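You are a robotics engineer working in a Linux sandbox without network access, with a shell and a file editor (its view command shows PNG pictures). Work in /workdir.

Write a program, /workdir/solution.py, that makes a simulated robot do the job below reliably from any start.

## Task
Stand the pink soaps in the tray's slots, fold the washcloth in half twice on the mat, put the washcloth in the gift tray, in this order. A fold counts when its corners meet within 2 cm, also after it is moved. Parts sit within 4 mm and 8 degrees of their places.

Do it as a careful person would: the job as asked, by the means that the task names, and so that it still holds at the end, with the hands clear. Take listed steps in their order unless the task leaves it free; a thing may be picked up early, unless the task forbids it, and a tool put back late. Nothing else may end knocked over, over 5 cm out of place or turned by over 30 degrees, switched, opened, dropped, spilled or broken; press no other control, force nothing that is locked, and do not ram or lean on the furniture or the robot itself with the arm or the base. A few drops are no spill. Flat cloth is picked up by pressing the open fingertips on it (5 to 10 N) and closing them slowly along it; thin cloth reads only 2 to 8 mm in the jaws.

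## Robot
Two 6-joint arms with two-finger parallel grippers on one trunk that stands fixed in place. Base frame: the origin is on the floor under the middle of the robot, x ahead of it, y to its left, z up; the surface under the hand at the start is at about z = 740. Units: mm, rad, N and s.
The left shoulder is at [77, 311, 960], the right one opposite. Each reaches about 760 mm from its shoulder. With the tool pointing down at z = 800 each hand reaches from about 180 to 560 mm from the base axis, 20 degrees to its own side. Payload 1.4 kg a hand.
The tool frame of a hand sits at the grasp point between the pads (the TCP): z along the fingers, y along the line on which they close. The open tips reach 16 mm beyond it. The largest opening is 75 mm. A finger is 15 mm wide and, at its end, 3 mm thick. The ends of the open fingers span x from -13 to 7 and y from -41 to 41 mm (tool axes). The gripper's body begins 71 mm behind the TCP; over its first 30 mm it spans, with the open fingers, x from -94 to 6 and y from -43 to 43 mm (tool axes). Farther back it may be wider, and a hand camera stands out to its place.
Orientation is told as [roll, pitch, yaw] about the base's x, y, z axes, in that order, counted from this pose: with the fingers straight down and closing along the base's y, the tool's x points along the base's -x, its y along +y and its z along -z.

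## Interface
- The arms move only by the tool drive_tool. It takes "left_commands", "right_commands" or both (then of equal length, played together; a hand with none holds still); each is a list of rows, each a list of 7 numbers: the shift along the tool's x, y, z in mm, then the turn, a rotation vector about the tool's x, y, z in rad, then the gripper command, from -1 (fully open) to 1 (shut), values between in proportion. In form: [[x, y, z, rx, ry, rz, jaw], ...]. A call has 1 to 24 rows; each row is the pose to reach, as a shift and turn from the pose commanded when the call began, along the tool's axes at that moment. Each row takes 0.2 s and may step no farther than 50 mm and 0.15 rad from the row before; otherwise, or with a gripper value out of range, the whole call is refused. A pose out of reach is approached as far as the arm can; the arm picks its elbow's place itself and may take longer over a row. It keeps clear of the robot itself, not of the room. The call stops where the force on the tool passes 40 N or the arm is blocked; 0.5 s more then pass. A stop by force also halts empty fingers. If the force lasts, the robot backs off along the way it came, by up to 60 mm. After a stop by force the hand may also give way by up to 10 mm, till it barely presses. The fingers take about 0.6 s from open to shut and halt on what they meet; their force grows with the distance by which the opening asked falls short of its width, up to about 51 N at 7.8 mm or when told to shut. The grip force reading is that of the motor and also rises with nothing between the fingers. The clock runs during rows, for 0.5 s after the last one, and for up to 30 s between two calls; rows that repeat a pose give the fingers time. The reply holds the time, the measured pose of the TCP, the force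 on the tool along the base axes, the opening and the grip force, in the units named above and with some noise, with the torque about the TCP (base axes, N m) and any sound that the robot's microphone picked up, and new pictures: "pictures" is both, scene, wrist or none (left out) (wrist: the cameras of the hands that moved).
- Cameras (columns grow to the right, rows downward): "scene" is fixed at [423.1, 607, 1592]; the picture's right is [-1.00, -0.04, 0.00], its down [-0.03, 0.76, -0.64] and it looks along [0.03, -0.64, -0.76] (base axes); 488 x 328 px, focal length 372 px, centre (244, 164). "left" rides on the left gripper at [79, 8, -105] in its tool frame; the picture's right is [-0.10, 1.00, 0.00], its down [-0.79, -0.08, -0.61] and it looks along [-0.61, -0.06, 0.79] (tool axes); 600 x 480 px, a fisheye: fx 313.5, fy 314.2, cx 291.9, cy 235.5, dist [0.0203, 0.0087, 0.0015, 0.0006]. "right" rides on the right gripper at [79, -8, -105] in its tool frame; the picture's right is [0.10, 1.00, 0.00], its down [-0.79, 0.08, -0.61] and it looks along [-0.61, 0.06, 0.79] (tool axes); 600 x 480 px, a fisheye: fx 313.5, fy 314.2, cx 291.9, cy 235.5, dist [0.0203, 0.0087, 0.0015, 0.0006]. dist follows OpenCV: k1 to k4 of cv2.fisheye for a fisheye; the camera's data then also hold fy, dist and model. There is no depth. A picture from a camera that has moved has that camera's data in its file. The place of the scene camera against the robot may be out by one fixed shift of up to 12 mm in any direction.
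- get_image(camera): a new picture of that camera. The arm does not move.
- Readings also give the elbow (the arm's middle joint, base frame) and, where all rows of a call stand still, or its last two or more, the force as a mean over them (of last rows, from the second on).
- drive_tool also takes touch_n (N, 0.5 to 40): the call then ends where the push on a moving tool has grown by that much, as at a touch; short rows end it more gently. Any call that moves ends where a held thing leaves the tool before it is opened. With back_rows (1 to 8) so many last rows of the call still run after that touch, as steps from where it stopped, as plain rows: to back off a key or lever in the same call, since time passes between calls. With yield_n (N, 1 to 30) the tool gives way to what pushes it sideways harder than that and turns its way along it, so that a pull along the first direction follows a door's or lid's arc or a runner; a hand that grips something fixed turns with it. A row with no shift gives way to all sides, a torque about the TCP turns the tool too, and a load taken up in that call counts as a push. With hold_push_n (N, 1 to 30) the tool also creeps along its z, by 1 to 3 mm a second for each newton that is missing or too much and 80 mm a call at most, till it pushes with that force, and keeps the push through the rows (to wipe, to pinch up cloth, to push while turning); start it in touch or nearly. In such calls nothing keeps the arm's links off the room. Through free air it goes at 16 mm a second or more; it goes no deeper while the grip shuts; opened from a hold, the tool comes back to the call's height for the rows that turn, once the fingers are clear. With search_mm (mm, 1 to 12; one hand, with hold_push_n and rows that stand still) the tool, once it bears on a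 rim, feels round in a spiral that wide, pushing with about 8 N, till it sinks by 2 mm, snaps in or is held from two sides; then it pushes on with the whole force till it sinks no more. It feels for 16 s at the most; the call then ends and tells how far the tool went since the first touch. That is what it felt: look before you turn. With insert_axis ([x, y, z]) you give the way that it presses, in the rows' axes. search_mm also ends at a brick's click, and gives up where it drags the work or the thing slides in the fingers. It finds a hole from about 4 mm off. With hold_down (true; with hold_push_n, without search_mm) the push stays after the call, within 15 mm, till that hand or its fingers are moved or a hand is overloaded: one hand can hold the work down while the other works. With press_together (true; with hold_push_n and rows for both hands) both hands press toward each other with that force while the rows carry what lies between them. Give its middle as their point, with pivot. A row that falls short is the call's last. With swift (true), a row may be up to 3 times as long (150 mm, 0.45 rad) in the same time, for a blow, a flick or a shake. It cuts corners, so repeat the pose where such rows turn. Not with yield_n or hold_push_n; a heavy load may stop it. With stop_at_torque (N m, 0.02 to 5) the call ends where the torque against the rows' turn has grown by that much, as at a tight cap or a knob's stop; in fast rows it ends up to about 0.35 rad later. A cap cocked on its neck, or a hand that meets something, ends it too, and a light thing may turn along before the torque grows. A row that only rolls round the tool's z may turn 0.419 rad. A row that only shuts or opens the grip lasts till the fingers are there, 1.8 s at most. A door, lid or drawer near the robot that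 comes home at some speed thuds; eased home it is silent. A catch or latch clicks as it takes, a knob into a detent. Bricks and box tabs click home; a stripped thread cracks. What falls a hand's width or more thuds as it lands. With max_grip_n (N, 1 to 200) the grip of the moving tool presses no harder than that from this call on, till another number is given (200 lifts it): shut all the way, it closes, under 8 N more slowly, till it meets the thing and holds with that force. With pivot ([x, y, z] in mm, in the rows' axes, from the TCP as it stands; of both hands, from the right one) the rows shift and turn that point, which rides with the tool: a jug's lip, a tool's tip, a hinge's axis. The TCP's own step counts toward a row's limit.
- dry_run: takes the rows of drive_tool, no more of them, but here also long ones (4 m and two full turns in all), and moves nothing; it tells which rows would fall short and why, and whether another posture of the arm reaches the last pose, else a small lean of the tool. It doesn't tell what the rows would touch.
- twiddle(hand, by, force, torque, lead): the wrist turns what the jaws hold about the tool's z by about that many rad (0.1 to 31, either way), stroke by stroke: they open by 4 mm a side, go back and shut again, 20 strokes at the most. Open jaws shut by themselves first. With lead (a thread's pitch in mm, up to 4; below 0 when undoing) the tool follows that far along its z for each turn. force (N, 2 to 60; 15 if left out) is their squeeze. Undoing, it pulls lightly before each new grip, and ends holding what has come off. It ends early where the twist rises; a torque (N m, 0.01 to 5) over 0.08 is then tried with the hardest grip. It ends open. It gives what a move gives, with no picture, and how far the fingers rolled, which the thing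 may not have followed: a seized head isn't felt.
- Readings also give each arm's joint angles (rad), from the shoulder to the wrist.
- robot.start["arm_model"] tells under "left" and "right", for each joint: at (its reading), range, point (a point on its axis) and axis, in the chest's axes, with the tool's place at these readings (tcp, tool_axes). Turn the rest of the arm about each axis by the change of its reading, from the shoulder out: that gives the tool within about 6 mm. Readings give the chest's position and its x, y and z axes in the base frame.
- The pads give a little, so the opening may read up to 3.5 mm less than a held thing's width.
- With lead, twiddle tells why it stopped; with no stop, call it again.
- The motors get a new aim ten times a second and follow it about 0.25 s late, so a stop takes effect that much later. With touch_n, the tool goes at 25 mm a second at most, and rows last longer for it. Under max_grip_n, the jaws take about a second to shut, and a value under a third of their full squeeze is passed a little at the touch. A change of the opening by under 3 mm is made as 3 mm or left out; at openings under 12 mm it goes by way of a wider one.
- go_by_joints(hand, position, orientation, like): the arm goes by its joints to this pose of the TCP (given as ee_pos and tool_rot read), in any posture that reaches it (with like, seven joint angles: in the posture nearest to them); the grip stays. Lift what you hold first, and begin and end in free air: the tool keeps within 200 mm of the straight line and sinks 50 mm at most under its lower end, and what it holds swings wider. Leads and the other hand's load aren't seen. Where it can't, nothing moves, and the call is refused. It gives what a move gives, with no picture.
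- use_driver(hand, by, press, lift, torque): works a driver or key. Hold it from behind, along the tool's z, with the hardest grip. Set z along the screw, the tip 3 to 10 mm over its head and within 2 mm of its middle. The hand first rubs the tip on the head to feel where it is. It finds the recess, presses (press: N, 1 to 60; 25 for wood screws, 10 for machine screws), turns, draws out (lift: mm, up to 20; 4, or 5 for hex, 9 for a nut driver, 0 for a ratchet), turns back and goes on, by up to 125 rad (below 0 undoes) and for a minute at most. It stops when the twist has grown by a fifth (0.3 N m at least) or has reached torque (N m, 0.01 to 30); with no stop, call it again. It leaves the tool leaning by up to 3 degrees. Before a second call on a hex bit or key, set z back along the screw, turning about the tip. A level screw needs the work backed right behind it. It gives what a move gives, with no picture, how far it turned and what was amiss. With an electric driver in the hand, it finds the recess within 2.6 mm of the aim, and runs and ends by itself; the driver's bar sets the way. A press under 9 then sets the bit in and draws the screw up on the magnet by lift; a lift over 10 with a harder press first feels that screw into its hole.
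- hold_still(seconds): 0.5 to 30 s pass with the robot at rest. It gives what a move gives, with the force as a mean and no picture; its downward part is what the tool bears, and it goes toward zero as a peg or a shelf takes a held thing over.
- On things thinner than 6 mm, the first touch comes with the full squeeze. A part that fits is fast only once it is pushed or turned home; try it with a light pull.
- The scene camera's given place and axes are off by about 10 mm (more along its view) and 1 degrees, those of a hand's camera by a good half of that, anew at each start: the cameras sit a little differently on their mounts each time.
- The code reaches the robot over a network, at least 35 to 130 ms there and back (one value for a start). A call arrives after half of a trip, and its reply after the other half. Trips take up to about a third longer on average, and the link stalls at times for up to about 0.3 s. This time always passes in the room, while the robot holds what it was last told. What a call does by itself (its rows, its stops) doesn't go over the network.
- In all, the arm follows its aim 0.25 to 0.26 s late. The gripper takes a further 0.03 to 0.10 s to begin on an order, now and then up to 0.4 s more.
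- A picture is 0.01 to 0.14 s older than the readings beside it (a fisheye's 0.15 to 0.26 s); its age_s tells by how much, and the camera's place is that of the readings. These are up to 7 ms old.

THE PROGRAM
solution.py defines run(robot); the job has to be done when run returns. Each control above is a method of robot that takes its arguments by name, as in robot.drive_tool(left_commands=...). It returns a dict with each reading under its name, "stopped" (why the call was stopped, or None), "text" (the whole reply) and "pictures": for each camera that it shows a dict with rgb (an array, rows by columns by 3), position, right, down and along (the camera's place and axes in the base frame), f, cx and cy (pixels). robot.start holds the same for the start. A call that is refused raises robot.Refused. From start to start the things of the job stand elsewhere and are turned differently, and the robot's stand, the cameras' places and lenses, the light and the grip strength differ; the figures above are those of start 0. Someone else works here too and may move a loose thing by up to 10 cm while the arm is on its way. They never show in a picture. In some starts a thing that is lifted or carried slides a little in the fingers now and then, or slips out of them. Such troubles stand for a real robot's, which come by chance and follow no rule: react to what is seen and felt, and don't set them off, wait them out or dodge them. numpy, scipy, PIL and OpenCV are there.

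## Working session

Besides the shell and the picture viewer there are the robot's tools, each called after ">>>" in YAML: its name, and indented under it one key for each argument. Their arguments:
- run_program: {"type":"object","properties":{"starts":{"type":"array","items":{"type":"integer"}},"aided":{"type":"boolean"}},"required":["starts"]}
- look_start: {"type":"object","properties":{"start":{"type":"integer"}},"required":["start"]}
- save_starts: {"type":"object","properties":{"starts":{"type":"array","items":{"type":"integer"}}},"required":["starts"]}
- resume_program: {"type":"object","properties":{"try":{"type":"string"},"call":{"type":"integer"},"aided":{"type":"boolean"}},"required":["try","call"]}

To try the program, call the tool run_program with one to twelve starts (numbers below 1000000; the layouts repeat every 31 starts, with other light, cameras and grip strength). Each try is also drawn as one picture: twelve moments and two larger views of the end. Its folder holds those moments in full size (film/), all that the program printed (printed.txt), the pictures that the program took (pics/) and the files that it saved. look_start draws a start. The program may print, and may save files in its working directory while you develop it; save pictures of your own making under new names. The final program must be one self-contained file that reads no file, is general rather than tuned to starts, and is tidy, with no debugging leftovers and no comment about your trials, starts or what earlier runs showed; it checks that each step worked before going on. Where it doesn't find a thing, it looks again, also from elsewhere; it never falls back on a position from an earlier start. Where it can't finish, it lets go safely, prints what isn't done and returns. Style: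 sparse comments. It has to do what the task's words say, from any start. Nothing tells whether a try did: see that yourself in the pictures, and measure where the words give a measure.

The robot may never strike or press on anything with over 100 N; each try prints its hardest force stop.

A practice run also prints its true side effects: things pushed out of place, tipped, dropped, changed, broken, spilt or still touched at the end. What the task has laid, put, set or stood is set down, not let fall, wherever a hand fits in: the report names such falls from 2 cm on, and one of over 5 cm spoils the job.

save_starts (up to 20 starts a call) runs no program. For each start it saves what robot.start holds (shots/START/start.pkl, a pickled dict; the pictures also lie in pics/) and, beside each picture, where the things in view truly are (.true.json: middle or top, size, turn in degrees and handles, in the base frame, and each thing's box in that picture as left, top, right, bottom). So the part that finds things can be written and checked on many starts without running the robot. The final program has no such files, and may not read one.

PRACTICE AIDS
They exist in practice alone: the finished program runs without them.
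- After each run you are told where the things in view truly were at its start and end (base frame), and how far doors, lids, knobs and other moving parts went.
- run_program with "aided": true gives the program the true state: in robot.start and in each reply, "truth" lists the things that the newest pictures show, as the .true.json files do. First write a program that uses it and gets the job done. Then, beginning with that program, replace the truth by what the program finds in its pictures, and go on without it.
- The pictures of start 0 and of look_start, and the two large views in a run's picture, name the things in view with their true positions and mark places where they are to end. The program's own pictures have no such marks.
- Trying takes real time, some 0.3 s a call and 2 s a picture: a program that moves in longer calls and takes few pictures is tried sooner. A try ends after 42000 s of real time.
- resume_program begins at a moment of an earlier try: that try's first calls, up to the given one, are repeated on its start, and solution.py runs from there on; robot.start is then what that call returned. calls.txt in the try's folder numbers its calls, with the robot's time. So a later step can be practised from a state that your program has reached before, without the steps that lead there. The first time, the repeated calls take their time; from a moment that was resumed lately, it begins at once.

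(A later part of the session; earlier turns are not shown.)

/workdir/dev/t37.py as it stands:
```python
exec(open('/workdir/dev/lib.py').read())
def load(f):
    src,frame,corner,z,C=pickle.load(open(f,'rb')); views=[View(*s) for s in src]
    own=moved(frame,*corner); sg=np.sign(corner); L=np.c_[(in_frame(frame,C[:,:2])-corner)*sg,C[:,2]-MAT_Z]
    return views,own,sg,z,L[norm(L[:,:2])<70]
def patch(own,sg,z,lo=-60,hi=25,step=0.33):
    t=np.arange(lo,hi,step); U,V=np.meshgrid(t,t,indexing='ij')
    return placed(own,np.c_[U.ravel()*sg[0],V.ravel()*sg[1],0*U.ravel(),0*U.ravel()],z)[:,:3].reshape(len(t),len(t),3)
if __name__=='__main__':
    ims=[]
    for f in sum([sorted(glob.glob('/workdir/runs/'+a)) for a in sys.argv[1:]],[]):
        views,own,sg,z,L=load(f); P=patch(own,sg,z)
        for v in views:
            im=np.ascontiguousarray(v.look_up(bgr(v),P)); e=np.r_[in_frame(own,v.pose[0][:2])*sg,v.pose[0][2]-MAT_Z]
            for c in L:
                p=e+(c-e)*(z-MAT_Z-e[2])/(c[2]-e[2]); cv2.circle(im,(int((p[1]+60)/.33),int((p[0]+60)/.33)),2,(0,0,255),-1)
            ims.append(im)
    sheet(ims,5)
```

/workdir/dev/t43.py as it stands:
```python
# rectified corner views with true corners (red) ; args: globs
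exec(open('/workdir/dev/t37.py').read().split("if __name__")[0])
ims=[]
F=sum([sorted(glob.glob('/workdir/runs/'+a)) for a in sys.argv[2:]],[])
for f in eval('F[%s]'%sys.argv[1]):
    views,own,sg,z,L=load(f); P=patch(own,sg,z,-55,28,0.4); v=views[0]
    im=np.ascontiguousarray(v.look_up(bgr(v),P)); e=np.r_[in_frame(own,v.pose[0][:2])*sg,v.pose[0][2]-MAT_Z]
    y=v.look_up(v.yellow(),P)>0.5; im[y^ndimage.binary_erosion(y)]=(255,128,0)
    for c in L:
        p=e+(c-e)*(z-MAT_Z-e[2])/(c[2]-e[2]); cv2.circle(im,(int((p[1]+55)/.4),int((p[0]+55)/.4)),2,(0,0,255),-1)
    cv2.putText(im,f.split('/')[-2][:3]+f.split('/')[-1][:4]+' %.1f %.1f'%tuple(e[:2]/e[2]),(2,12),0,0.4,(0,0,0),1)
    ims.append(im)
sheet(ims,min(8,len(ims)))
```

```bash
cd /workdir && grep -hE "FOLD 2|QUARTER|\] shut \([0-9.]*, array\([^)]*\)\) C|\] led \([0-9.]*, array\([^)]*\)\) C" runs/07[59]_*/log.txt runs/080_*/log.txt | grep -A3 "FOLD 2" | grep -v "^--" | sed -E 's/array//; s/\[[0-9]+ [0-9]+s\] //' | cut -c1-150 | awk '{printf "%s\n",$0}' | grep -v "FOLD 2" | sed -E 's/QUARTER \[.*\] C/   Q C/' | paste - - - | sed -E 's/span [0-9]+//g; s/led \([^C]*C/| led/; s/shut \(([0-9.]*)[^C]*C/w\1/' | cut -c1-220
```

```text
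w6.7 (-62,-143,18) (-50,118,27) (-37,127,3) (-69,-139,2) 	| led (-62,-144,18) (-53,-108,63) (-48,-64,33) (-69,-139,2) 	   Q C (-58,-74,11) (-57,-73,16) (-57,-58,28) (-63,-66,3) 
w7.6 (-66,-140,3) (-37,127,3) (-42,113,39) (-68,-144,8) 	| led (-66,-140,3) (-43,-61,24) (-53,-105,67) (-68,-144,8) 	   Q C (-64,-71,3) (-66,-62,27) (-62,-75,19) (-65,-75,8) 
w6.6 (-69,-140,3) (-37,124,6) (-54,105,32) (-69,-147,9) 	| led (-69,-140,3) (-57,-68,29) (-69,-105,54) (-69,-147,9) 	   Q C (-62,-67,3) (-62,-53,32) (-62,-64,17) (-63,-74,6) 
w8.1 (-68,-138,3) (-40,127,10) (-47,109,38) (-70,-143,13) 	| led (-68,-138,3) (-50,-67,35) (-56,-77,54) (-70,-144,13) 	   Q C (-63,-62,3) (-63,-66,25) (-60,-78,16) (-65,-67,11) 
w6.5 (-69,-152,18) (-55,115,28) (-40,128,3) (-68,-142,5) 	| led (-69,-152,18) (-67,-108,52) (-47,-57,32) (-68,-142,5) 	   Q C (-64,-76,16) (-66,-53,17) (-61,-50,23) (-63,-67,6) 
w6.5 (-68,-153,6) (-49,114,33) (-38,120,3) (-64,-146,1) 	| led (-68,-153,6) (-56,-114,66) (-46,-62,32) (-63,-147,1) 	   Q C (-66,-78,6) (-64,-71,12) (-60,-56,27) (-63,-70,1) 
w6.0 (-69,-151,2) (-57,120,22) (-39,126,3) (-56,-140,1) 	| led (-69,-151,2) (-68,-105,57) (-47,-60,30) (-56,-140,1) 	   Q C (-67,-82,3) (-72,-65,13) (-64,-59,25) (-54,-71,1) 
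w6.3 (-64,-153,13) (-55,115,28) (-40,125,3) (-68,-143,3) 	| led (-64,-153,13) (-65,-103,58) (-41,-58,26) (-68,-143,3) 	   Q C (-66,-81,13) (-69,-63,16) (-63,-58,26) (-69,-71,3) 
w7.0 (-53,108,40) (-64,-148,4) (-68,-141,1) (-42,128,7) 	| led (-60,-113,56) (-64,-148,4) (-68,-141,1) (-52,-66,40) 	   Q C (-66,-68,13) (-60,-80,4) (-64,-73,1) (-64,-59,20) 
w6.6 (-67,-144,12) (-58,117,37) (-39,131,10) (-69,-131,2) 	| led (-67,-144,12) (-61,-114,64) (-45,-63,34) (-69,-131,2) 	   Q C (-62,-75,9) (-63,-76,15) (-58,-70,26) (-64,-61,2) 
w6.8 (-40,125,3) (-45,115,34) (-64,-149,12) (-71,-140,2) 	| led (-55,-65,26) (-64,-92,57) (-64,-149,11) (-71,-140,2) 	   Q C (-65,-55,33) (-65,-68,21) (-65,-74,10) (-71,-65,2) 
w8.4 (-46,130,22) (-70,-139,6) (-64,-145,7) (-38,123,26) 	| led (-53,-63,52) (-70,-139,6) (-64,-145,7) (-47,-69,55) 	   Q C (-73,-55,22) (-73,-64,6) (-67,-71,7) (-65,-69,20) 
w7.6 (-71,-137,3) (-43,130,3) (-46,119,40) (-71,-142,13) 	| led (-71,-137,3) (-51,-53,28) (-58,-91,67) (-70,-143,13) 	   Q C (-65,-69,3) (-68,-54,30) (-67,-67,16) (-65,-75,13) 
w7.6 (-61,124,24) (-52,133,3) (-70,-140,3) (-71,-149,5) 	| led (-69,-86,51) (-52,-57,25) (-70,-140,3) (-71,-149,5) 	   Q C (-67,-53,20) (-68,-49,26) (-69,-67,3) (-71,-75,5) 
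w6.5 (-72,-147,13) (-70,-139,3) (-45,129,3) (-54,91,43) 	| led (-72,-147,12) (-70,-139,3) (-56,-66,26) (-49,-118,59) 	   Q C (-77,-67,10) (-74,-59,3) (-68,-53,27) (-64,-65,14) 
w6.5 (-53,117,16) (-68,-147,17) (-71,-138,6) (-36,123,4) 	| led (-73,-97,50) (-68,-147,17) (-71,-138,6) (-54,-66,35) 	   Q C (-67,-60,20) (-65,-73,17) (-67,-65,6) (-61,-56,30) 
w7.8 (-62,125,12) (-45,132,3) (-76,-137,1) (-64,-147,4) 	| led (-67,-75,40) (-46,-62,24) (-75,-137,1) (-64,-147,4) 	   Q C (-65,-74,13) (-62,-70,22) (-66,-57,1) (-55,-67,2) 
w6.7 (-74,-140,1) (-35,124,10) (-63,117,24) (-65,-152,11) 	| led (-74,-140,1) (-35,-71,32) (-65,-117,56) (-65,-153,11) 	   Q C (-79,-57,1) (-61,-68,26) (-71,-68,18) (-71,-71,13) 
w7.0 (-60,121,21) (-65,-152,10) (-78,-140,4) (-37,123,3) 	| led (-68,-112,56) (-65,-152,9) (-78,-140,4) (-35,-70,24) 	   Q C (-71,-69,15) (-69,-71,7) (-80,-58,3) (-63,-67,25) 
w6.8 (-42,116,25) (-36,126,7) (-74,-135,1) (-66,-146,3) 	| led (-64,-98,44) (-40,-70,30) (-74,-135,1) (-66,-146,4) 	   Q C (-63,-69,22) (-63,-71,29) (-74,-59,1) (-67,-71,4) 
w6.7 (-67,-146,16) (-56,116,36) (-38,126,3) (-71,-134,5) 	| led (-68,-146,16) (-62,-121,64) (-45,-67,29) (-71,-135,5) 	   Q C (-63,-75,11) (-63,-77,17) (-56,-65,27) (-65,-63,4) 
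w7.6 (-41,126,7) (-76,-139,1) (-66,-151,5) (-46,109,39) 	| led (-48,-68,36) (-76,-139,1) (-66,-151,4) (-56,-118,63) 	   Q C (-64,-64,24) (-72,-63,1) (-61,-76,5) (-61,-73,19) 
```

```bash
cd /workdir && grep -E "look |flat\?|FLAT|plan " runs/080_start42/log.txt | sed -n '20,75p' | cut -c1-210; ls runs/080_start42 | grep outline | sed -n '18,30p'
```

```text
[289 582s]   plan [490.81 114.23   5.23   1.     1.  ] cost 7.06 2.52 4 [('left', [[66.0, 0.0], [-16.0, 40.0]]), ('right', [[15.0, 10.0], [74.0, 46.0]])]
[289 582s]   plan [390.38  75.3    4.96   1.    -1.  ] cost 7.32 2.12 4 [('left', [[-36.0, 20.0], [29.0, 30.0]]), ('right', [[96.0, 10.0], [89.0, 46.0]])]
[313 633s] look [514.73  44.17] 28368 True [1.24 1.31 1.7  2.02 3.21] C (56,-70,19) (80,-108,10) (112,93,1) (-57,22,1) span 204
[313 633s]   flat? [523.16  38.03   5.21   1.  ] [-30.   -30.   -30.   -18.27  -4.5 ]
[313 633s]   plan [490.81 114.23   5.23   1.    -1.  ] cost 7.57 1.85 4 [('left', [[-35.0, 40.0], [-46.0, 46.0]]), ('right', [[70.0, 10.0], [104.0, 52.0]])]
[313 633s]   plan [490.81 114.23   5.23   1.    -1.  ] cost 5.87 1.67 4 [('left', [[19.0, 10.0], [14.0, 46.0]]), ('right', [[70.0, 10.0], [44.0, 52.0]])]
[337 686s] look [536.18  61.81] 32979 True [0.51 1.77 2.07 2.21] C (-36,23,4) (114,-122,48) (69,-44,24) (103,159,1) span 281
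[337 686s]   flat? [537.13  57.22   5.21   1.  ] [-30.   -30.   -30.     5.26  10.91]
[337 686s]   plan [390.38  75.3    4.96   1.     1.  ] cost 5.63 1.59 4 [('left', [[4.0, 10.0], [-1.0, 30.0]]), ('right', [[-65.0, 10.0], [89.0, 46.0]])]
[337 686s]   plan [390.38  75.3    4.96   1.    -1.  ] cost 11.71 3.91 4 [('left', [[-47.0, 46.0], [-1.0, 30.0]]), ('right', [[64.0, 40.0], [89.0, 46.0]])]
[362 742s] look [426.34  19.16] 37960 True [1.05 1.09 2.17 2.4  2.78] C (111,118,9) (104,-118,15) (62,-113,11) (-50,102,8) span 269
[362 742s]   flat? [430.44  16.11   4.88   1.  ] [-30.   -30.   -30.    -6.94  -2.17]
[362 742s]   plan [390.38  75.3    4.96   1.     1.  ] cost 5.23 1.05 4 [('left', [[-22.0, 10.0], [29.0, 30.0]]), ('right', [[19.0, 10.0], [89.0, 46.0]])]
[362 742s]   plan [390.38  75.3    4.96   1.     1.  ] cost 5.24 1.10 4 [('left', [[-22.0, 10.0], [29.0, 30.0]]), ('right', [[-65.0, 0.0], [89.0, 46.0]])]
[362 742s]   plan [490.81 114.23   5.23   1.     1.  ] cost 6.13 1.67 4 [('left', [[-22.0, 10.0], [14.0, 46.0]]), ('right', [[98.0, 10.0], [44.0, 52.0]])]
[362 742s]   plan [490.81 114.23   5.23   1.     1.  ] cost 7.73 1.99 4 [('left', [[-81.0, 40.0], [-46.0, 46.0]]), ('right', [[19.0, 10.0], [44.0, 46.0]])]
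[386 794s] look [394.   -19.09] 23790 True [1.65 2.05 2.22 2.69 4.46] C (79,45,8) (60,-127,3) (22,-94,10) (122,140,30) span 274
[386 794s]   flat? [406.28 -15.8    4.96   1.  ] [-30.   -30.   -30.    -3.81  -0.94]
[386 794s]   plan [410.38  75.09   3.92   1.     0.  ] cost 1.50 0.59 4 [('left', [[-132.0, 10.0], [-76.0, 52.0]])]
[408 837s] look [398.84  60.36] 32157 True [1.26 2.35 2.36 4.   4.14] C (20,11,5) (14,-71,7) (192,-7,21) (-65,-70,15) span 265
[408 837s]   flat? [387.21  48.71   4.02   1.  ] [-30.   -30.   -30.     1.22  15.38]
[408 837s]   plan [390.38  75.3    4.96   1.     1.  ] cost 10.70 2.88 4 [('left', [[-75.0, 30.0], [29.0, 30.0]]), ('right', [[54.0, 30.0], [89.0, 46.0]])]
[433 890s] look [434.22  -5.99] 33681 True [0.66 0.92 2.3  2.4  2.94] C (6,114,3) (102,-124,3) (-29,-40,19) (88,32,25) span 256
[433 890s]   flat? [422.72  -9.01   5.04   1.  ] [-30.   -30.   -30.    -0.32   2.97]
[433 890s]   plan [390.38  75.3    4.96   1.    -1.  ] cost 10.10 3.35 4 [('left', [[-45.0, 20.0], [-1.0, 30.0]]), ('right', [[52.0, 30.0], [89.0, 46.0]])]
[433 890s]   plan [390.38  75.3    4.96   1.    -1.  ] cost 10.63 5.13 4 [('left', [[-62.0, 40.0], [29.0, 30.0]]), ('right', [[52.0, 40.0], [89.0, 46.0]])]
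[457 941s] look [393.47  29.1 ] 33926 True [1.8  2.28 2.35 3.31] C (121,111,30) (-17,-49,3) (100,-168,10) (-46,38,1) span 280
[457 941s]   flat? [394.41  29.34   4.98   1.  ] [-30.   -30.   -30.    19.95  25.41]
[457 941s]   plan [410.38  75.09   0.77   1.     0.  ] cost 1.40 0.17 4 [('left', [[-6.0, 10.0], [-46.0, 30.0]])]
[479 983s] look [435.74  99.24] 28520 True [1.45 1.79 2.53 3.56 3.63] C (-45,40,37) (-13,62,10) (-64,70,3) (186,37,1) span 252
[479 983s]   flat? [443.88 107.15   0.68   1.  ] [-30.   -30.   -30.    -1.32   0.36]
[479 983s]   plan [490.81 114.23   5.23   1.    -1.  ] cost 5.85 1.83 4 [('left', [[-61.0, 20.0], [-46.0, 46.0]]), ('right', [[-12.0, 10.0], [44.0, 46.0]])]
[502 1030s] look [513.12  64.27] 52681 True [0.64 1.16 1.84 4.1 ] C (66,-85,26) (11,-127,28) (-110,11,8) (131,145,1) span 296
[502 1030s]   flat? [512.74  82.57   5.24   1.  ] [-30.   -30.   -23.8    0.97   3.77]
[502 1030s]   plan [390.38  75.3    4.96   1.     1.  ] cost 5.32 1.05 4 [('left', [[15.0, 10.0], [29.0, 30.0]]), ('right', [[-11.0, 10.0], [89.0, 46.0]])]
[527 1081s] look [391.33   3.01] 26056 True [1.15 1.51 2.   2.05] C (94,-96,18) (20,-100,25) (112,126,33) (-33,-13,3) span 244
[527 1081s]   flat? [388.66   2.29   4.99   1.  ] [-30.   -30.   -30.   -12.71  -6.83]
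[527 1081s]   plan [390.38  75.3    4.96   1.     1.  ] cost 11.69 5.13 4 [('left', [[-80.0, 40.0], [29.0, 30.0]]), ('right', [[27.0, 40.0], [89.0, 46.0]])]
[527 1081s]   plan [390.38  75.3    4.96   1.     1.  ] cost 9.23 3.66 4 [('left', [[-80.0, 30.0], [29.0, 30.0]]), ('right', [[91.0, 20.0], [89.0, 46.0]])]
[551 1133s] look [391.2   51.35] 71276 True [0.8  0.93 2.26 3.56] C (-75,-149,3) (122,-99,51) (141,147,3) (-130,101,1) span 367
[551 1133s]   flat? [387.6   45.11   5.13   1.  ] [-30.   -30.    -1.14   3.     4.19]
[551 1133s]   plan [410.38  75.09   0.77   1.     0.  ] cost 1.14 0.17 4 [('left', [[-23.0, 10.0], [-46.0, 30.0]])]
[572 1172s] look [421.1   77.91] 51576 True [1.16 3.21 3.35 3.7  4.34] C (-25,45,3) (-138,-26,50) (20,16,3) (188,1,1) span 327
[572 1172s]   flat? [421.76  78.55   0.75   1.  ] [-30.   -30.   -30.    25.94  30.  ]
[572 1172s]   plan [410.38  75.09   0.77   1.     0.  ] cost 1.04 0.20 4 [('left', [[-40.0, 20.0], [-46.0, 30.0]])]
[593 1216s] look [421.6   76.36] 53343 True [1.32 1.98 2.18 2.69] C (-30,54,3) (-154,-31,41) (-33,1,3) (192,-5,1) span 347
[593 1216s]   flat? [419.04  84.8    0.72   1.  ] [-30.   -30.   -30.    28.46  30.  ]
[593 1216s]   plan [390.38  75.3    4.96   1.    -1.  ] cost 5.56 1.92 4 [('left', [[25.0, 10.0], [-1.0, 30.0]]), ('right', [[36.0, 20.0], [89.0, 46.0]])]
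[617 1264s] look [425.53  13.5 ] 44296 True [1.29 1.42 2.16 2.27] C (88,167,17) (49,-51,14) (45,-43,8) (-68,41,13) span 222
[617 1264s]   flat? [438.54  11.16   5.07   1.  ] [-30.   -30.   -30.     0.61   0.72]
[617 1264s]   plan [490.81 114.23   5.23   1.     1.  ] cost 8.03 1.98 4 [('left', [[-2.0, 10.0], [14.0, 46.0]]), ('right', [[91.0, 20.0], [44.0, 52.0]])]
[641 1315s] look [486.12  78.73] 67839 True [0.82 0.95 1.51 2.08] C (-95,110,1) (-84,-151,3) (133,-70,3) (178,85,1) span 353
[641 1315s]   flat? [483.21  73.09   5.16   1.  ] [-30.   -30.    -5.16   2.8    5.48]
[641 1315s]   plan [490.81 114.23   5.23   1.     1.  ] cost 6.94 1.68 4 [('left', [[-22.0, 10.0], [14.0, 46.0]]), ('right', [[70.0, 20.0], [44.0, 52.0]])]
[641 1315s]   plan [390.38  75.3    4.96   1.     1.  ] cost 5.44 1.64 4 [('left', [[-110.0, 10.0], [-61.0, 46.0]]), ('right', [[-7.0, 30.0], [89.0, 46.0]])]
[664 1362s] look [502.51  92.44] 73067 True [0.4  0.52 0.63 3.05] C (164,133,4) (109,-116,8) (-106,-149,2) (-111,129,3) span 390
d061_outline.jpg
d063_outline.jpg
d065_outline.jpg
d067_outline.jpg
d069_outline.jpg
d071_outline.jpg
d073_outline.jpg
d075_outline.jpg
d077_outline.jpg
d079_outline.jpg
d081_outline.jpg
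d083_outline.jpg
d085_outline.jpg
```

```bash
cd /workdir && grep -E "look |flat\?|FLAT|plan " runs/080_start42/log.txt | sed -n '75,92p' | cut -c1-210; grep -E "heaps|tray \[" runs/080_start42/log.txt; ls runs/080_start42/film; python3 - <<'EOF'
import cv2,glob,numpy as np
F=sorted(glob.glob('/workdir/runs/080_start42/d*_outline.jpg'))
a=[cv2.imread(f)[:, :381] for f in F[20:24]]
b=cv2.imread(sorted(glob.glob('/workdir/runs/080_start42/film/*'))[-1]); print(b.shape,a[0].shape)
b=cv2.resize(b,None,fx=762/b.shape[0],fy=762/b.shape[0])
cv2.imwrite('/workdir/out/a.png',np.hstack([np.vstack([np.hstack(a[:2]),np.hstack(a[2:])]),b]))
EOF
```

```text
[664 1362s] look [502.51  92.44] 73067 True [0.4  0.52 0.63 3.05] C (164,133,4) (109,-116,8) (-106,-149,2) (-111,129,3) span 390
[664 1362s]   flat? [501.68  86.76   5.24   1.  ] [-30.   -30.    -0.22   1.78   2.84]
[664 1362s]   plan [490.81 114.23   5.23   1.    -1.  ] cost 6.94 1.71 4 [('left', [[-17.0, 20.0], [14.0, 46.0]]), ('right', [[76.0, 20.0], [44.0, 52.0]])]
[688 1412s] look [498.45 107.39] 70751 True [0.9  0.97 1.07 2.21] C (-139,135,1) (-72,-109,13) (141,-135,9) (135,130,1) span 389
[688 1412s]   flat? [491.91 111.53   5.22   1.  ] [-30.   -30.    -0.67   1.98   5.06]
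[688 1412s]   plan [490.81 114.23   5.23   1.     1.  ] cost 6.43 1.68 4 [('left', [[-14.0, 10.0], [14.0, 46.0]]), ('right', [[74.0, 20.0], [44.0, 52.0]])]
[712 1464s] look [488.79  90.41] 62770 True [0.49 0.71 1.16 1.63] C (107,134,16) (98,-119,7) (-78,-166,7) (-105,108,7) span 352
[712 1464s]   flat? [492.93  80.1    5.33   1.  ] [-30.   -30.   -10.58   2.03   6.73]
[712 1464s]   plan [490.81 114.23   5.23   1.     1.  ] cost 6.43 1.67 4 [('left', [[-13.0, 10.0], [14.0, 46.0]]), ('right', [[80.0, 10.0], [44.0, 52.0]])]
[736 1510s] look [514.49 106.24] 74192 True [0.88 1.28 1.5  2.16] C (-117,156,1) (-76,-98,7) (141,-129,3) (156,137,1) span 384
[736 1510s]   flat? [510.38 107.89   5.16   1.  ] [-30.   -27.81   0.37   2.58   2.92]
[736 1510s]   plan [490.81 114.23   5.23   1.     1.  ] cost 6.85 1.71 4 [('left', [[-17.0, 20.0], [14.0, 46.0]]), ('right', [[63.0, 20.0], [44.0, 52.0]])]
[760 1558s] look [494.55  91.24] 65515 True [0.37 0.59 0.65 1.42] C (101,133,7) (103,-107,8) (-91,-154,6) (-106,122,3) span 345
[760 1558s]   flat? [492.91  95.41   5.3    1.  ] [-30.   -29.76 -10.76   1.43   1.83]
[760 1558s]   plan [490.81 114.23   5.23   1.    -1.  ] cost 6.76 1.70 4 [('left', [[-13.0, 10.0], [14.0, 46.0]]), ('right', [[77.0, 20.0], [44.0, 52.0]])]
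[784 1609s] look [510.01 104.34] 73675 True [0.99 1.29 1.33 2.68] C (-119,151,1) (-73,-96,1) (142,-133,3) (155,132,1) span 386
[784 1609s]   flat? [505.16 106.22   5.17   1.  ] [-30.   -29.25   0.33   2.05   2.22]
[784 1609s]   plan [490.81 114.23   5.23   1.     1.  ] cost 6.88 1.71 4 [('left', [[-17.0, 20.0], [14.0, 46.0]]), ('right', [[70.0, 20.0], [44.0, 52.0]])]
[53 88s] tray [ 612.22 -172.51  743.07  -74.85] 975 1059 []
[62 108s] heaps [30200, 5650]
[158 313s] tray [ 612.33 -173.25  742.9   -75.23] 380 512 [3, 2, 1, 0]
00_0s.png
01_2269s.png
02_2571s.png
03_2764s.png
04_2866s.png
05_2956s.png
06_3034s.png
07_3087s.png
08_3133s.png
09_3182s.png
10_3230s.png
11_3281s.png
(400, 640, 3) (381, 381, 3)
```

View /workdir/out/a.png

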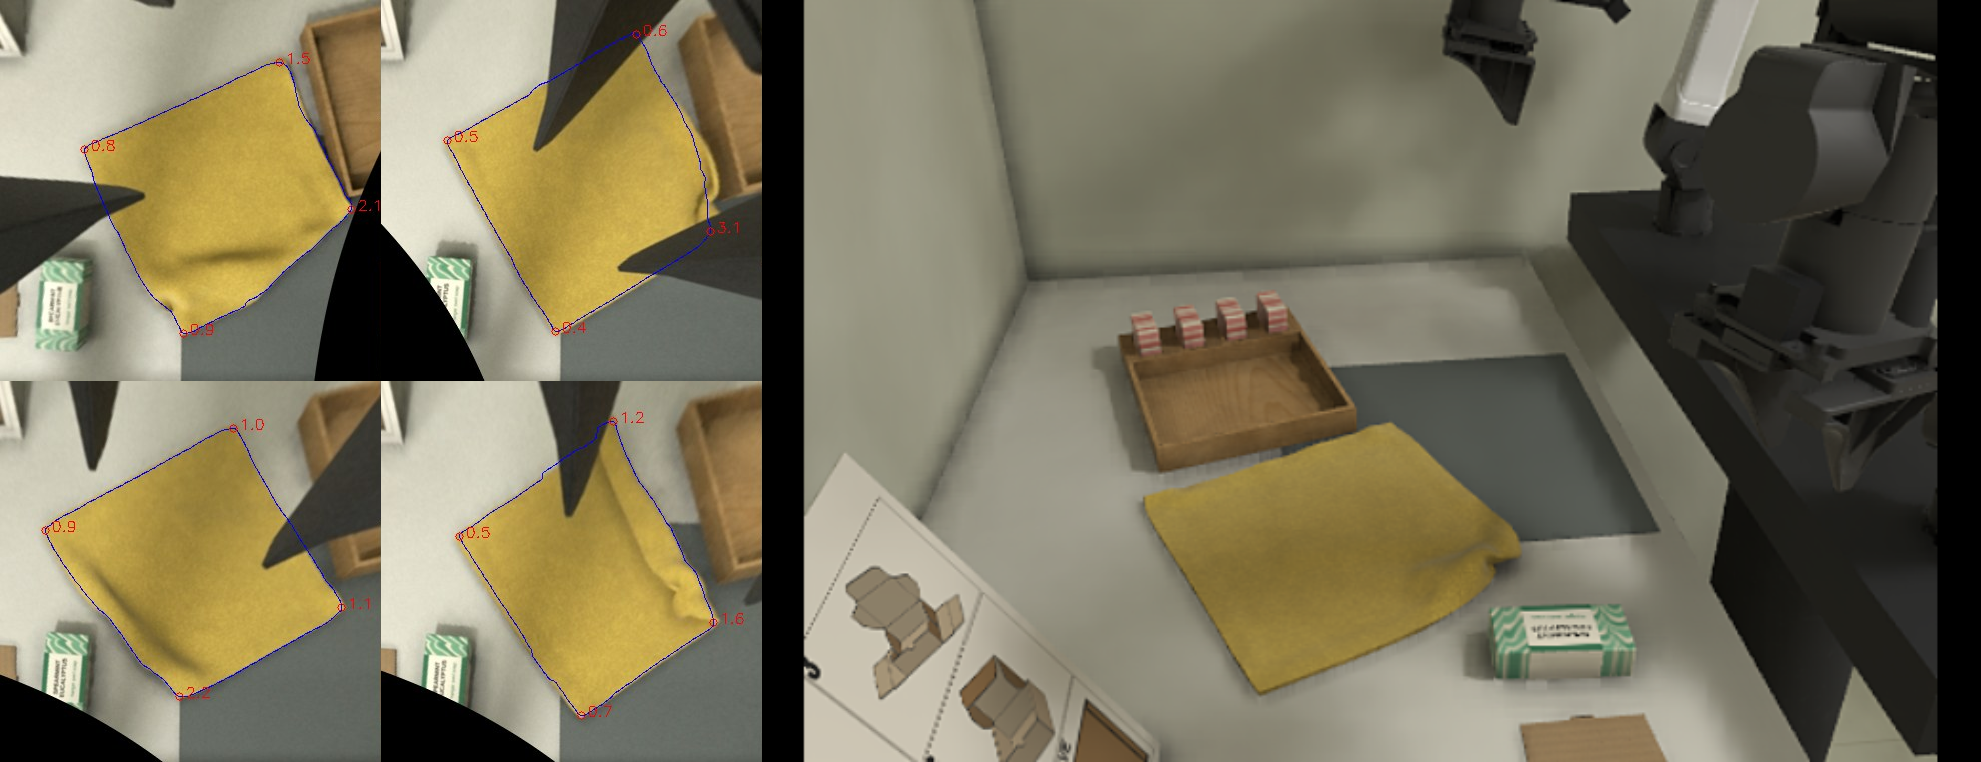

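```bash
cd /workdir && grep -E "HALF|seen .*ledges|stroked|FOLD 2|UNFOLD" runs/080_start93/log.txt | sed -E 's/short .* z /z /; s/ C \(.*//' | cut -c1-150 | head -90
```

```text
[270 504s] HALF [443.77   9.13  -0.01  -1.  ]
[273 507s]   seen [-47.4 140.3] [-61.5 143.7] ledges 14.1 3.5 true (-61,147,3) (-47,140,13)
[277 514s]   seen [ -54.5 -135.6] [ -76.8 -136. ] ledges 22.3 0.4 true (-77,-131,5) (-54,-135,16)
[284 526s] stroked [-20. -84.] [-24. -16.] z 7.83 [ 4.2 -3.2 -1.2]
[289 535s]   seen [-53.5 128.1] [-62.6 143.4] ledges 9.2 15.3 true (-61,147,3) (-54,130,13)
[293 543s]   seen [ -69.3 -145. ] [ -79.9 -145. ] ledges 10.6 -0.0 true (-80,-131,4) (-68,-145,13)
[301 557s] stroked [-20.  92.] [-19.   2.] z 7.01 [3.8 1.8 0.9]
[305 561s]   seen [-71.4 130.8] [-64.6 147. ] ledges -0.0 16.2 true (-63,147,3) (-71,130,13)
[309 569s]   seen [ -66.3 -143.9] [ -77.4 -143.9] ledges 11.1 0.0 true (-80,-131,4) (-68,-144,13)
[318 580s] stroked [-20. -84.] [-15.   0.] z 7.93 [ 4.1 -1.  -0.4]
[323 590s]   seen [-71.4 131.1] [-64.1 147.3] ledges -0.0 16.2 true (-63,147,3) (-70,131,12)
[327 598s]   seen [ -75.8 -140.1] [ -62.9 -140.1] ledges 2.3 -0.0 true (-80,-131,3) (-77,-141,13)
[336 613s] stroked [ 25. -84.] [27.  0.] z 7.30 [-8.1  3.2  4.3]
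[341 623s]   seen [-70.8 128.6] [-64.6 145.4] ledges -0.4 16.7 true (-64,145,3) (-71,128,13)
[345 630s]   seen [ -47.5 -145.5] [ -71.1 -145.8] ledges 23.6 0.3 true (-72,-131,4) (-46,-145,13)
[354 647s] stroked [-20. -84.] [-27.   0.] z 7.92 [ 5.2 -3.  -0.1]
[359 657s]   seen [-69.9 127.7] [-63.6 143.5] ledges -0.0 15.8 true (-64,145,3) (-71,129,12)
[363 665s]   seen [ -70.4 -142.7] [ -62.9 -142.7] ledges -0.0 -0.0 true (-72,-131,3) (-71,-143,12)
[373 682s] stroked [ 25. -84.] [22.  0.] z 6.74 [-8.9  2.8  4.5]
[378 693s]   seen [-70.5 125.5] [-64.4 141.5] ledges -0.1 16.0 true (-65,143,3) (-72,127,12)
[382 702s]   seen [ -46.6 -146.8] [ -62.1 -146.8] ledges 15.5 -0.0 true (-62,-132,4) (-46,-146,12)
[391 713s] stroked [-20. -84.] [-19.   0.] z 7.69 [ 4.2 -1.1  0.5]
[396 724s]   seen [-70.  126.2] [-64.6 142.2] ledges 0.1 16.0 true (-65,143,3) (-72,127,12)
[400 733s]   seen [ -66.3 -144. ] [ -62.9 -144. ] ledges -0.0 0.0 true (-65,-133,3) (-65,-144,12)
[400 733s] UNFOLD
[523 990s] HALF [486.62  18.86  -0.01  -1.  ]
[526 995s]   seen [-58.  136.9] [-57.  141.6] ledges -0.0 4.7 true (-56,142,3) (-59,137,8)
[530 1002s]   seen [ -51.6 -139.5] [ -63.1 -140. ] ledges 11.4 0.5 true (-63,-135,1) (-49,-139,13)
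[538 1013s] stroked [-20. -72.] [-11. -18.] z 7.88 [ 4.9 -2.7 -0.1]
[543 1022s]   seen [-61.2 124.1] [-53.1 141. ] ledges -0.0 16.8 true (-56,142,3) (-64,126,7)
[547 1030s]   seen [ -54.2 -149.4] [ -63.9 -149.4] ledges 9.6 -0.0 true (-65,-136,1) (-52,-150,11)
[557 1046s] stroked [-20. -72.] [-13.   0.] z 7.51 [ 6.2 -2.   0.2]
[562 1056s]   seen [-64.8 125.7] [-57.6 142.5] ledges -0.0 16.8 true (-56,142,3) (-64,126,7)
[566 1065s]   seen [ -57.1 -148.8] [ -64.7 -148.8] ledges 7.6 -0.0 true (-66,-135,1) (-57,-149,11)
[567 1065s] FOLD 2 [494.37  14.04  -0.01  -1.  ] 2.81
[600 1114s] stroked [-27.   4.] [-25.  16.] z 16.12 [ 8.9 -2.4  0.2]
[612 1128s] stroked [-28.   1.] [-13.   5.] z 15.92 [ 6.8 -1.7  0.1]
[625 1143s] stroked [  6. -25.] [  8. -10.] z 14.22 [-6.4  0.2  3.3]
[629 1147s] UNFOLD
[734 1359s] HALF [488.48   7.19  -0.02  -1.  ]
[737 1362s]   seen [-52.1 141.7] [-51.1 142.2] ledges 0.3 0.5 true (-54,137,3) (-52,141,8)
[741 1371s]   seen [ -63.1 -136.7] [ -62.1 -139.2] ledges -0.0 2.6 true (-64,-139,3) (-66,-136,13)
[750 1383s] stroked [-20. -84.] [  0. -25.] z 7.59 [ 3.8 -4.9  1.3]
[755 1393s]   seen [-51.1 139.4] [-50.1 139.9] ledges -0.5 0.5 true (-54,137,3) (-54,138,9)
[759 1401s]   seen [ -62.6 -138.9] [ -61.6 -138.9] ledges -0.0 0.0 true (-64,-140,3) (-66,-140,12)
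[767 1414s] stroked [-20. -84.] [  0. -23.] z 7.76 [ 4.2 -4.1  1.3]
[772 1424s]   seen [-58.7 121. ] [-52.4 136. ] ledges 0.0 15.0 true (-54,137,3) (-62,122,11)
[776 1432s]   seen [ -60.6 -151.8] [ -59.6 -151.8] ledges 0.0 -0.0 true (-64,-140,3) (-62,-153,10)
[786 1450s] stroked [ 25. -84.] [16.  0.] z 7.19 [-9.3  2.3  4.2]
[791 1461s]   seen [-60.9 122.4] [-54.6 137.2] ledges -0.0 14.8 true (-54,137,3) (-62,122,11)
[795 1470s]   seen [ -50.5 -151.8] [ -60.3 -151.8] ledges 9.9 -0.0 true (-64,-140,4) (-52,-153,9)
[804 1482s] stroked [-20. -84.] [-13.   0.] z 7.99 [ 7.7 -3.1 -0.5]
[809 1493s]   seen [-59.2 120. ] [-53.1 135.2] ledges -0.0 15.2 true (-54,137,3) (-62,122,11)
[813 1501s]   seen [ -60.9 -150.5] [ -59.9 -150.5] ledges 1.5 -0.0 true (-65,-140,3) (-61,-152,9)
[822 1516s] stroked [ 25. -84.] [16.  0.] z 7.01 [-8.6  2.   3.6]
[827 1526s]   seen [-60.9 122.6] [-54.9 137.5] ledges 0.0 14.9 true (-54,137,3) (-62,122,11)
[831 1535s]   seen [ -51.  -150.2] [ -60.8 -150.2] ledges 9.7 -0.0 true (-65,-140,4) (-53,-152,9)
[839 1545s] stroked [-20. -84.] [-13.   0.] z 7.39 [ 5.2 -1.9  0.5]
[844 1555s]   seen [-59.2 122. ] [-52.9 137. ] ledges -0.0 15.0 true (-54,137,3) (-62,122,11)
[848 1562s]   seen [ -59.4 -149.5] [ -58.4 -149.5] ledges 2.3 -0.0 true (-65,-140,3) (-61,-152,9)
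[859 1581s] stroked [ 25. -84.] [16.  0.] z 7.49 [-8.8  3.8  3.6]
[864 1592s]   seen [-61.4 123.3] [-55.4 138.2] ledges -0.0 14.9 true (-54,137,3) (-62,122,11)
[869 1602s]   seen [ -50.4 -150.3] [ -61.5 -150.3] ledges 11.1 -0.0 true (-65,-140,4) (-52,-152,9)
[870 1602s] FOLD 2 [500.18   6.43  -0.03  -1.  ] 0.94
[905 1664s] stroked [-27.   3.] [-22.  13.] z 15.88 [ 7.3 -2.7  0. ]
[918 1679s] stroked [  2. -28.] [  7. -14.] z 14.82 [-6.7  1.3  2.2]
[922 1684s] UNFOLD
[1072 2006s] HALF [484.09  17.71  -0.    -1.  ]
[1075 2010s]   seen [-67.4 139.6] [-62.9 139.9] ledges -0.0 0.3 true (-63,134,4) (-68,139,9)
[1079 2020s]   seen [ -63.8 -139. ] [ -62.8 -140.2] ledges -0.0 1.2 true (-58,-141,1) (-68,-138,10)
[1086 2032s] stroked [-20. -76.] [  0. -24.] z 7.20 [ 4.5 -4.6  1.5]
[1091 2041s]   seen [-75.5 120.8] [-62.6 135.5] ledges -0.0 14.7 true (-63,134,4) (-76,121,10)
[1095 2049s]   seen [ -62.8 -153. ] [ -61.8 -153. ] ledges -0.0 -0.0 true (-58,-142,1) (-65,-153,9)
[1104 2066s] stroked [ 25. -76.] [16.  0.] z 6.53 [-3.9 -0.4  5. ]
[1109 2076s]   seen [-75.2 119.6] [-61.6 134.8] ledges -0.0 15.2 true (-63,134,4) (-76,121,10)
[1113 2084s]   seen [ -63.3 -151.6] [ -62.3 -151.6] ledges -0.0 -0.0 true (-58,-142,1) (-64,-153,10)
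[1123 2104s] stroked [25. 92.] [21.  2.] z 5.95 [-9.5 -1.6  4.5]
[1127 2109s]   seen [-58.4 128.4] [-57.6 135.2] ledges -0.0 6.9 true (-59,135,4) (-57,129,10)
[1131 2117s]   seen [ -64.4 -145.6] [ -62.9 -145.6] ledges -0.0 -0.0 true (-60,-139,1) (-67,-146,10)
[1139 2130s] stroked [-20. -76.] [  0. -16.] z 7.39 [ 4.  -4.9  1. ]
[1144 2139s]   seen [-62.8 119.7] [-57.9 134. ] ledges -0.1 14.3 true (-59,135,4) (-63,123,12)
[1148 2147s]   seen [ -64.2 -149.9] [ -62.9 -149.9] ledges -0.0 -0.0 true (-60,-140,1) (-65,-151,9)
[1157 2162s] stroked [ 25. -76.] [16.  0.] z 6.95 [-5.6 -0.1  3.9]
[1162 2171s]   seen [-61.5 122.5] [-56.1 136.2] ledges -0.3 13.7 true (-59,135,4) (-63,123,12)
[1166 2180s]   seen [ -60.7 -149.2] [ -59.7 -149.2] ledges -0.0 -0.0 true (-60,-140,1) (-62,-150,10)
[1175 2194s] stroked [ 25. -76.] [15. -1.] z 7.11 [-5.   0.3  4.3]
[1180 2204s]   seen [-63.1 120. ] [-57.1 133.5] ledges -0.4 13.5 true (-59,135,4) (-63,122,11)
[1184 2212s]   seen [ -55.5 -147.4] [ -54.5 -147.8] ledges 1.3 0.4 true (-60,-140,1) (-57,-147,10)
[1193 2227s] stroked [ 25. -76.] [15. -2.] z 6.90 [-7.8  1.4  3.3]
[1198 2237s]   seen [-64.6 120.7] [-56.9 135.5] ledges -0.0 14.7 true (-59,135,4) (-65,121,10)
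```

```bash
cd /workdir && python3 dev/t43.py '0:48' '080_start93/k*_corner.pkl'
```

```text
(no output)
```

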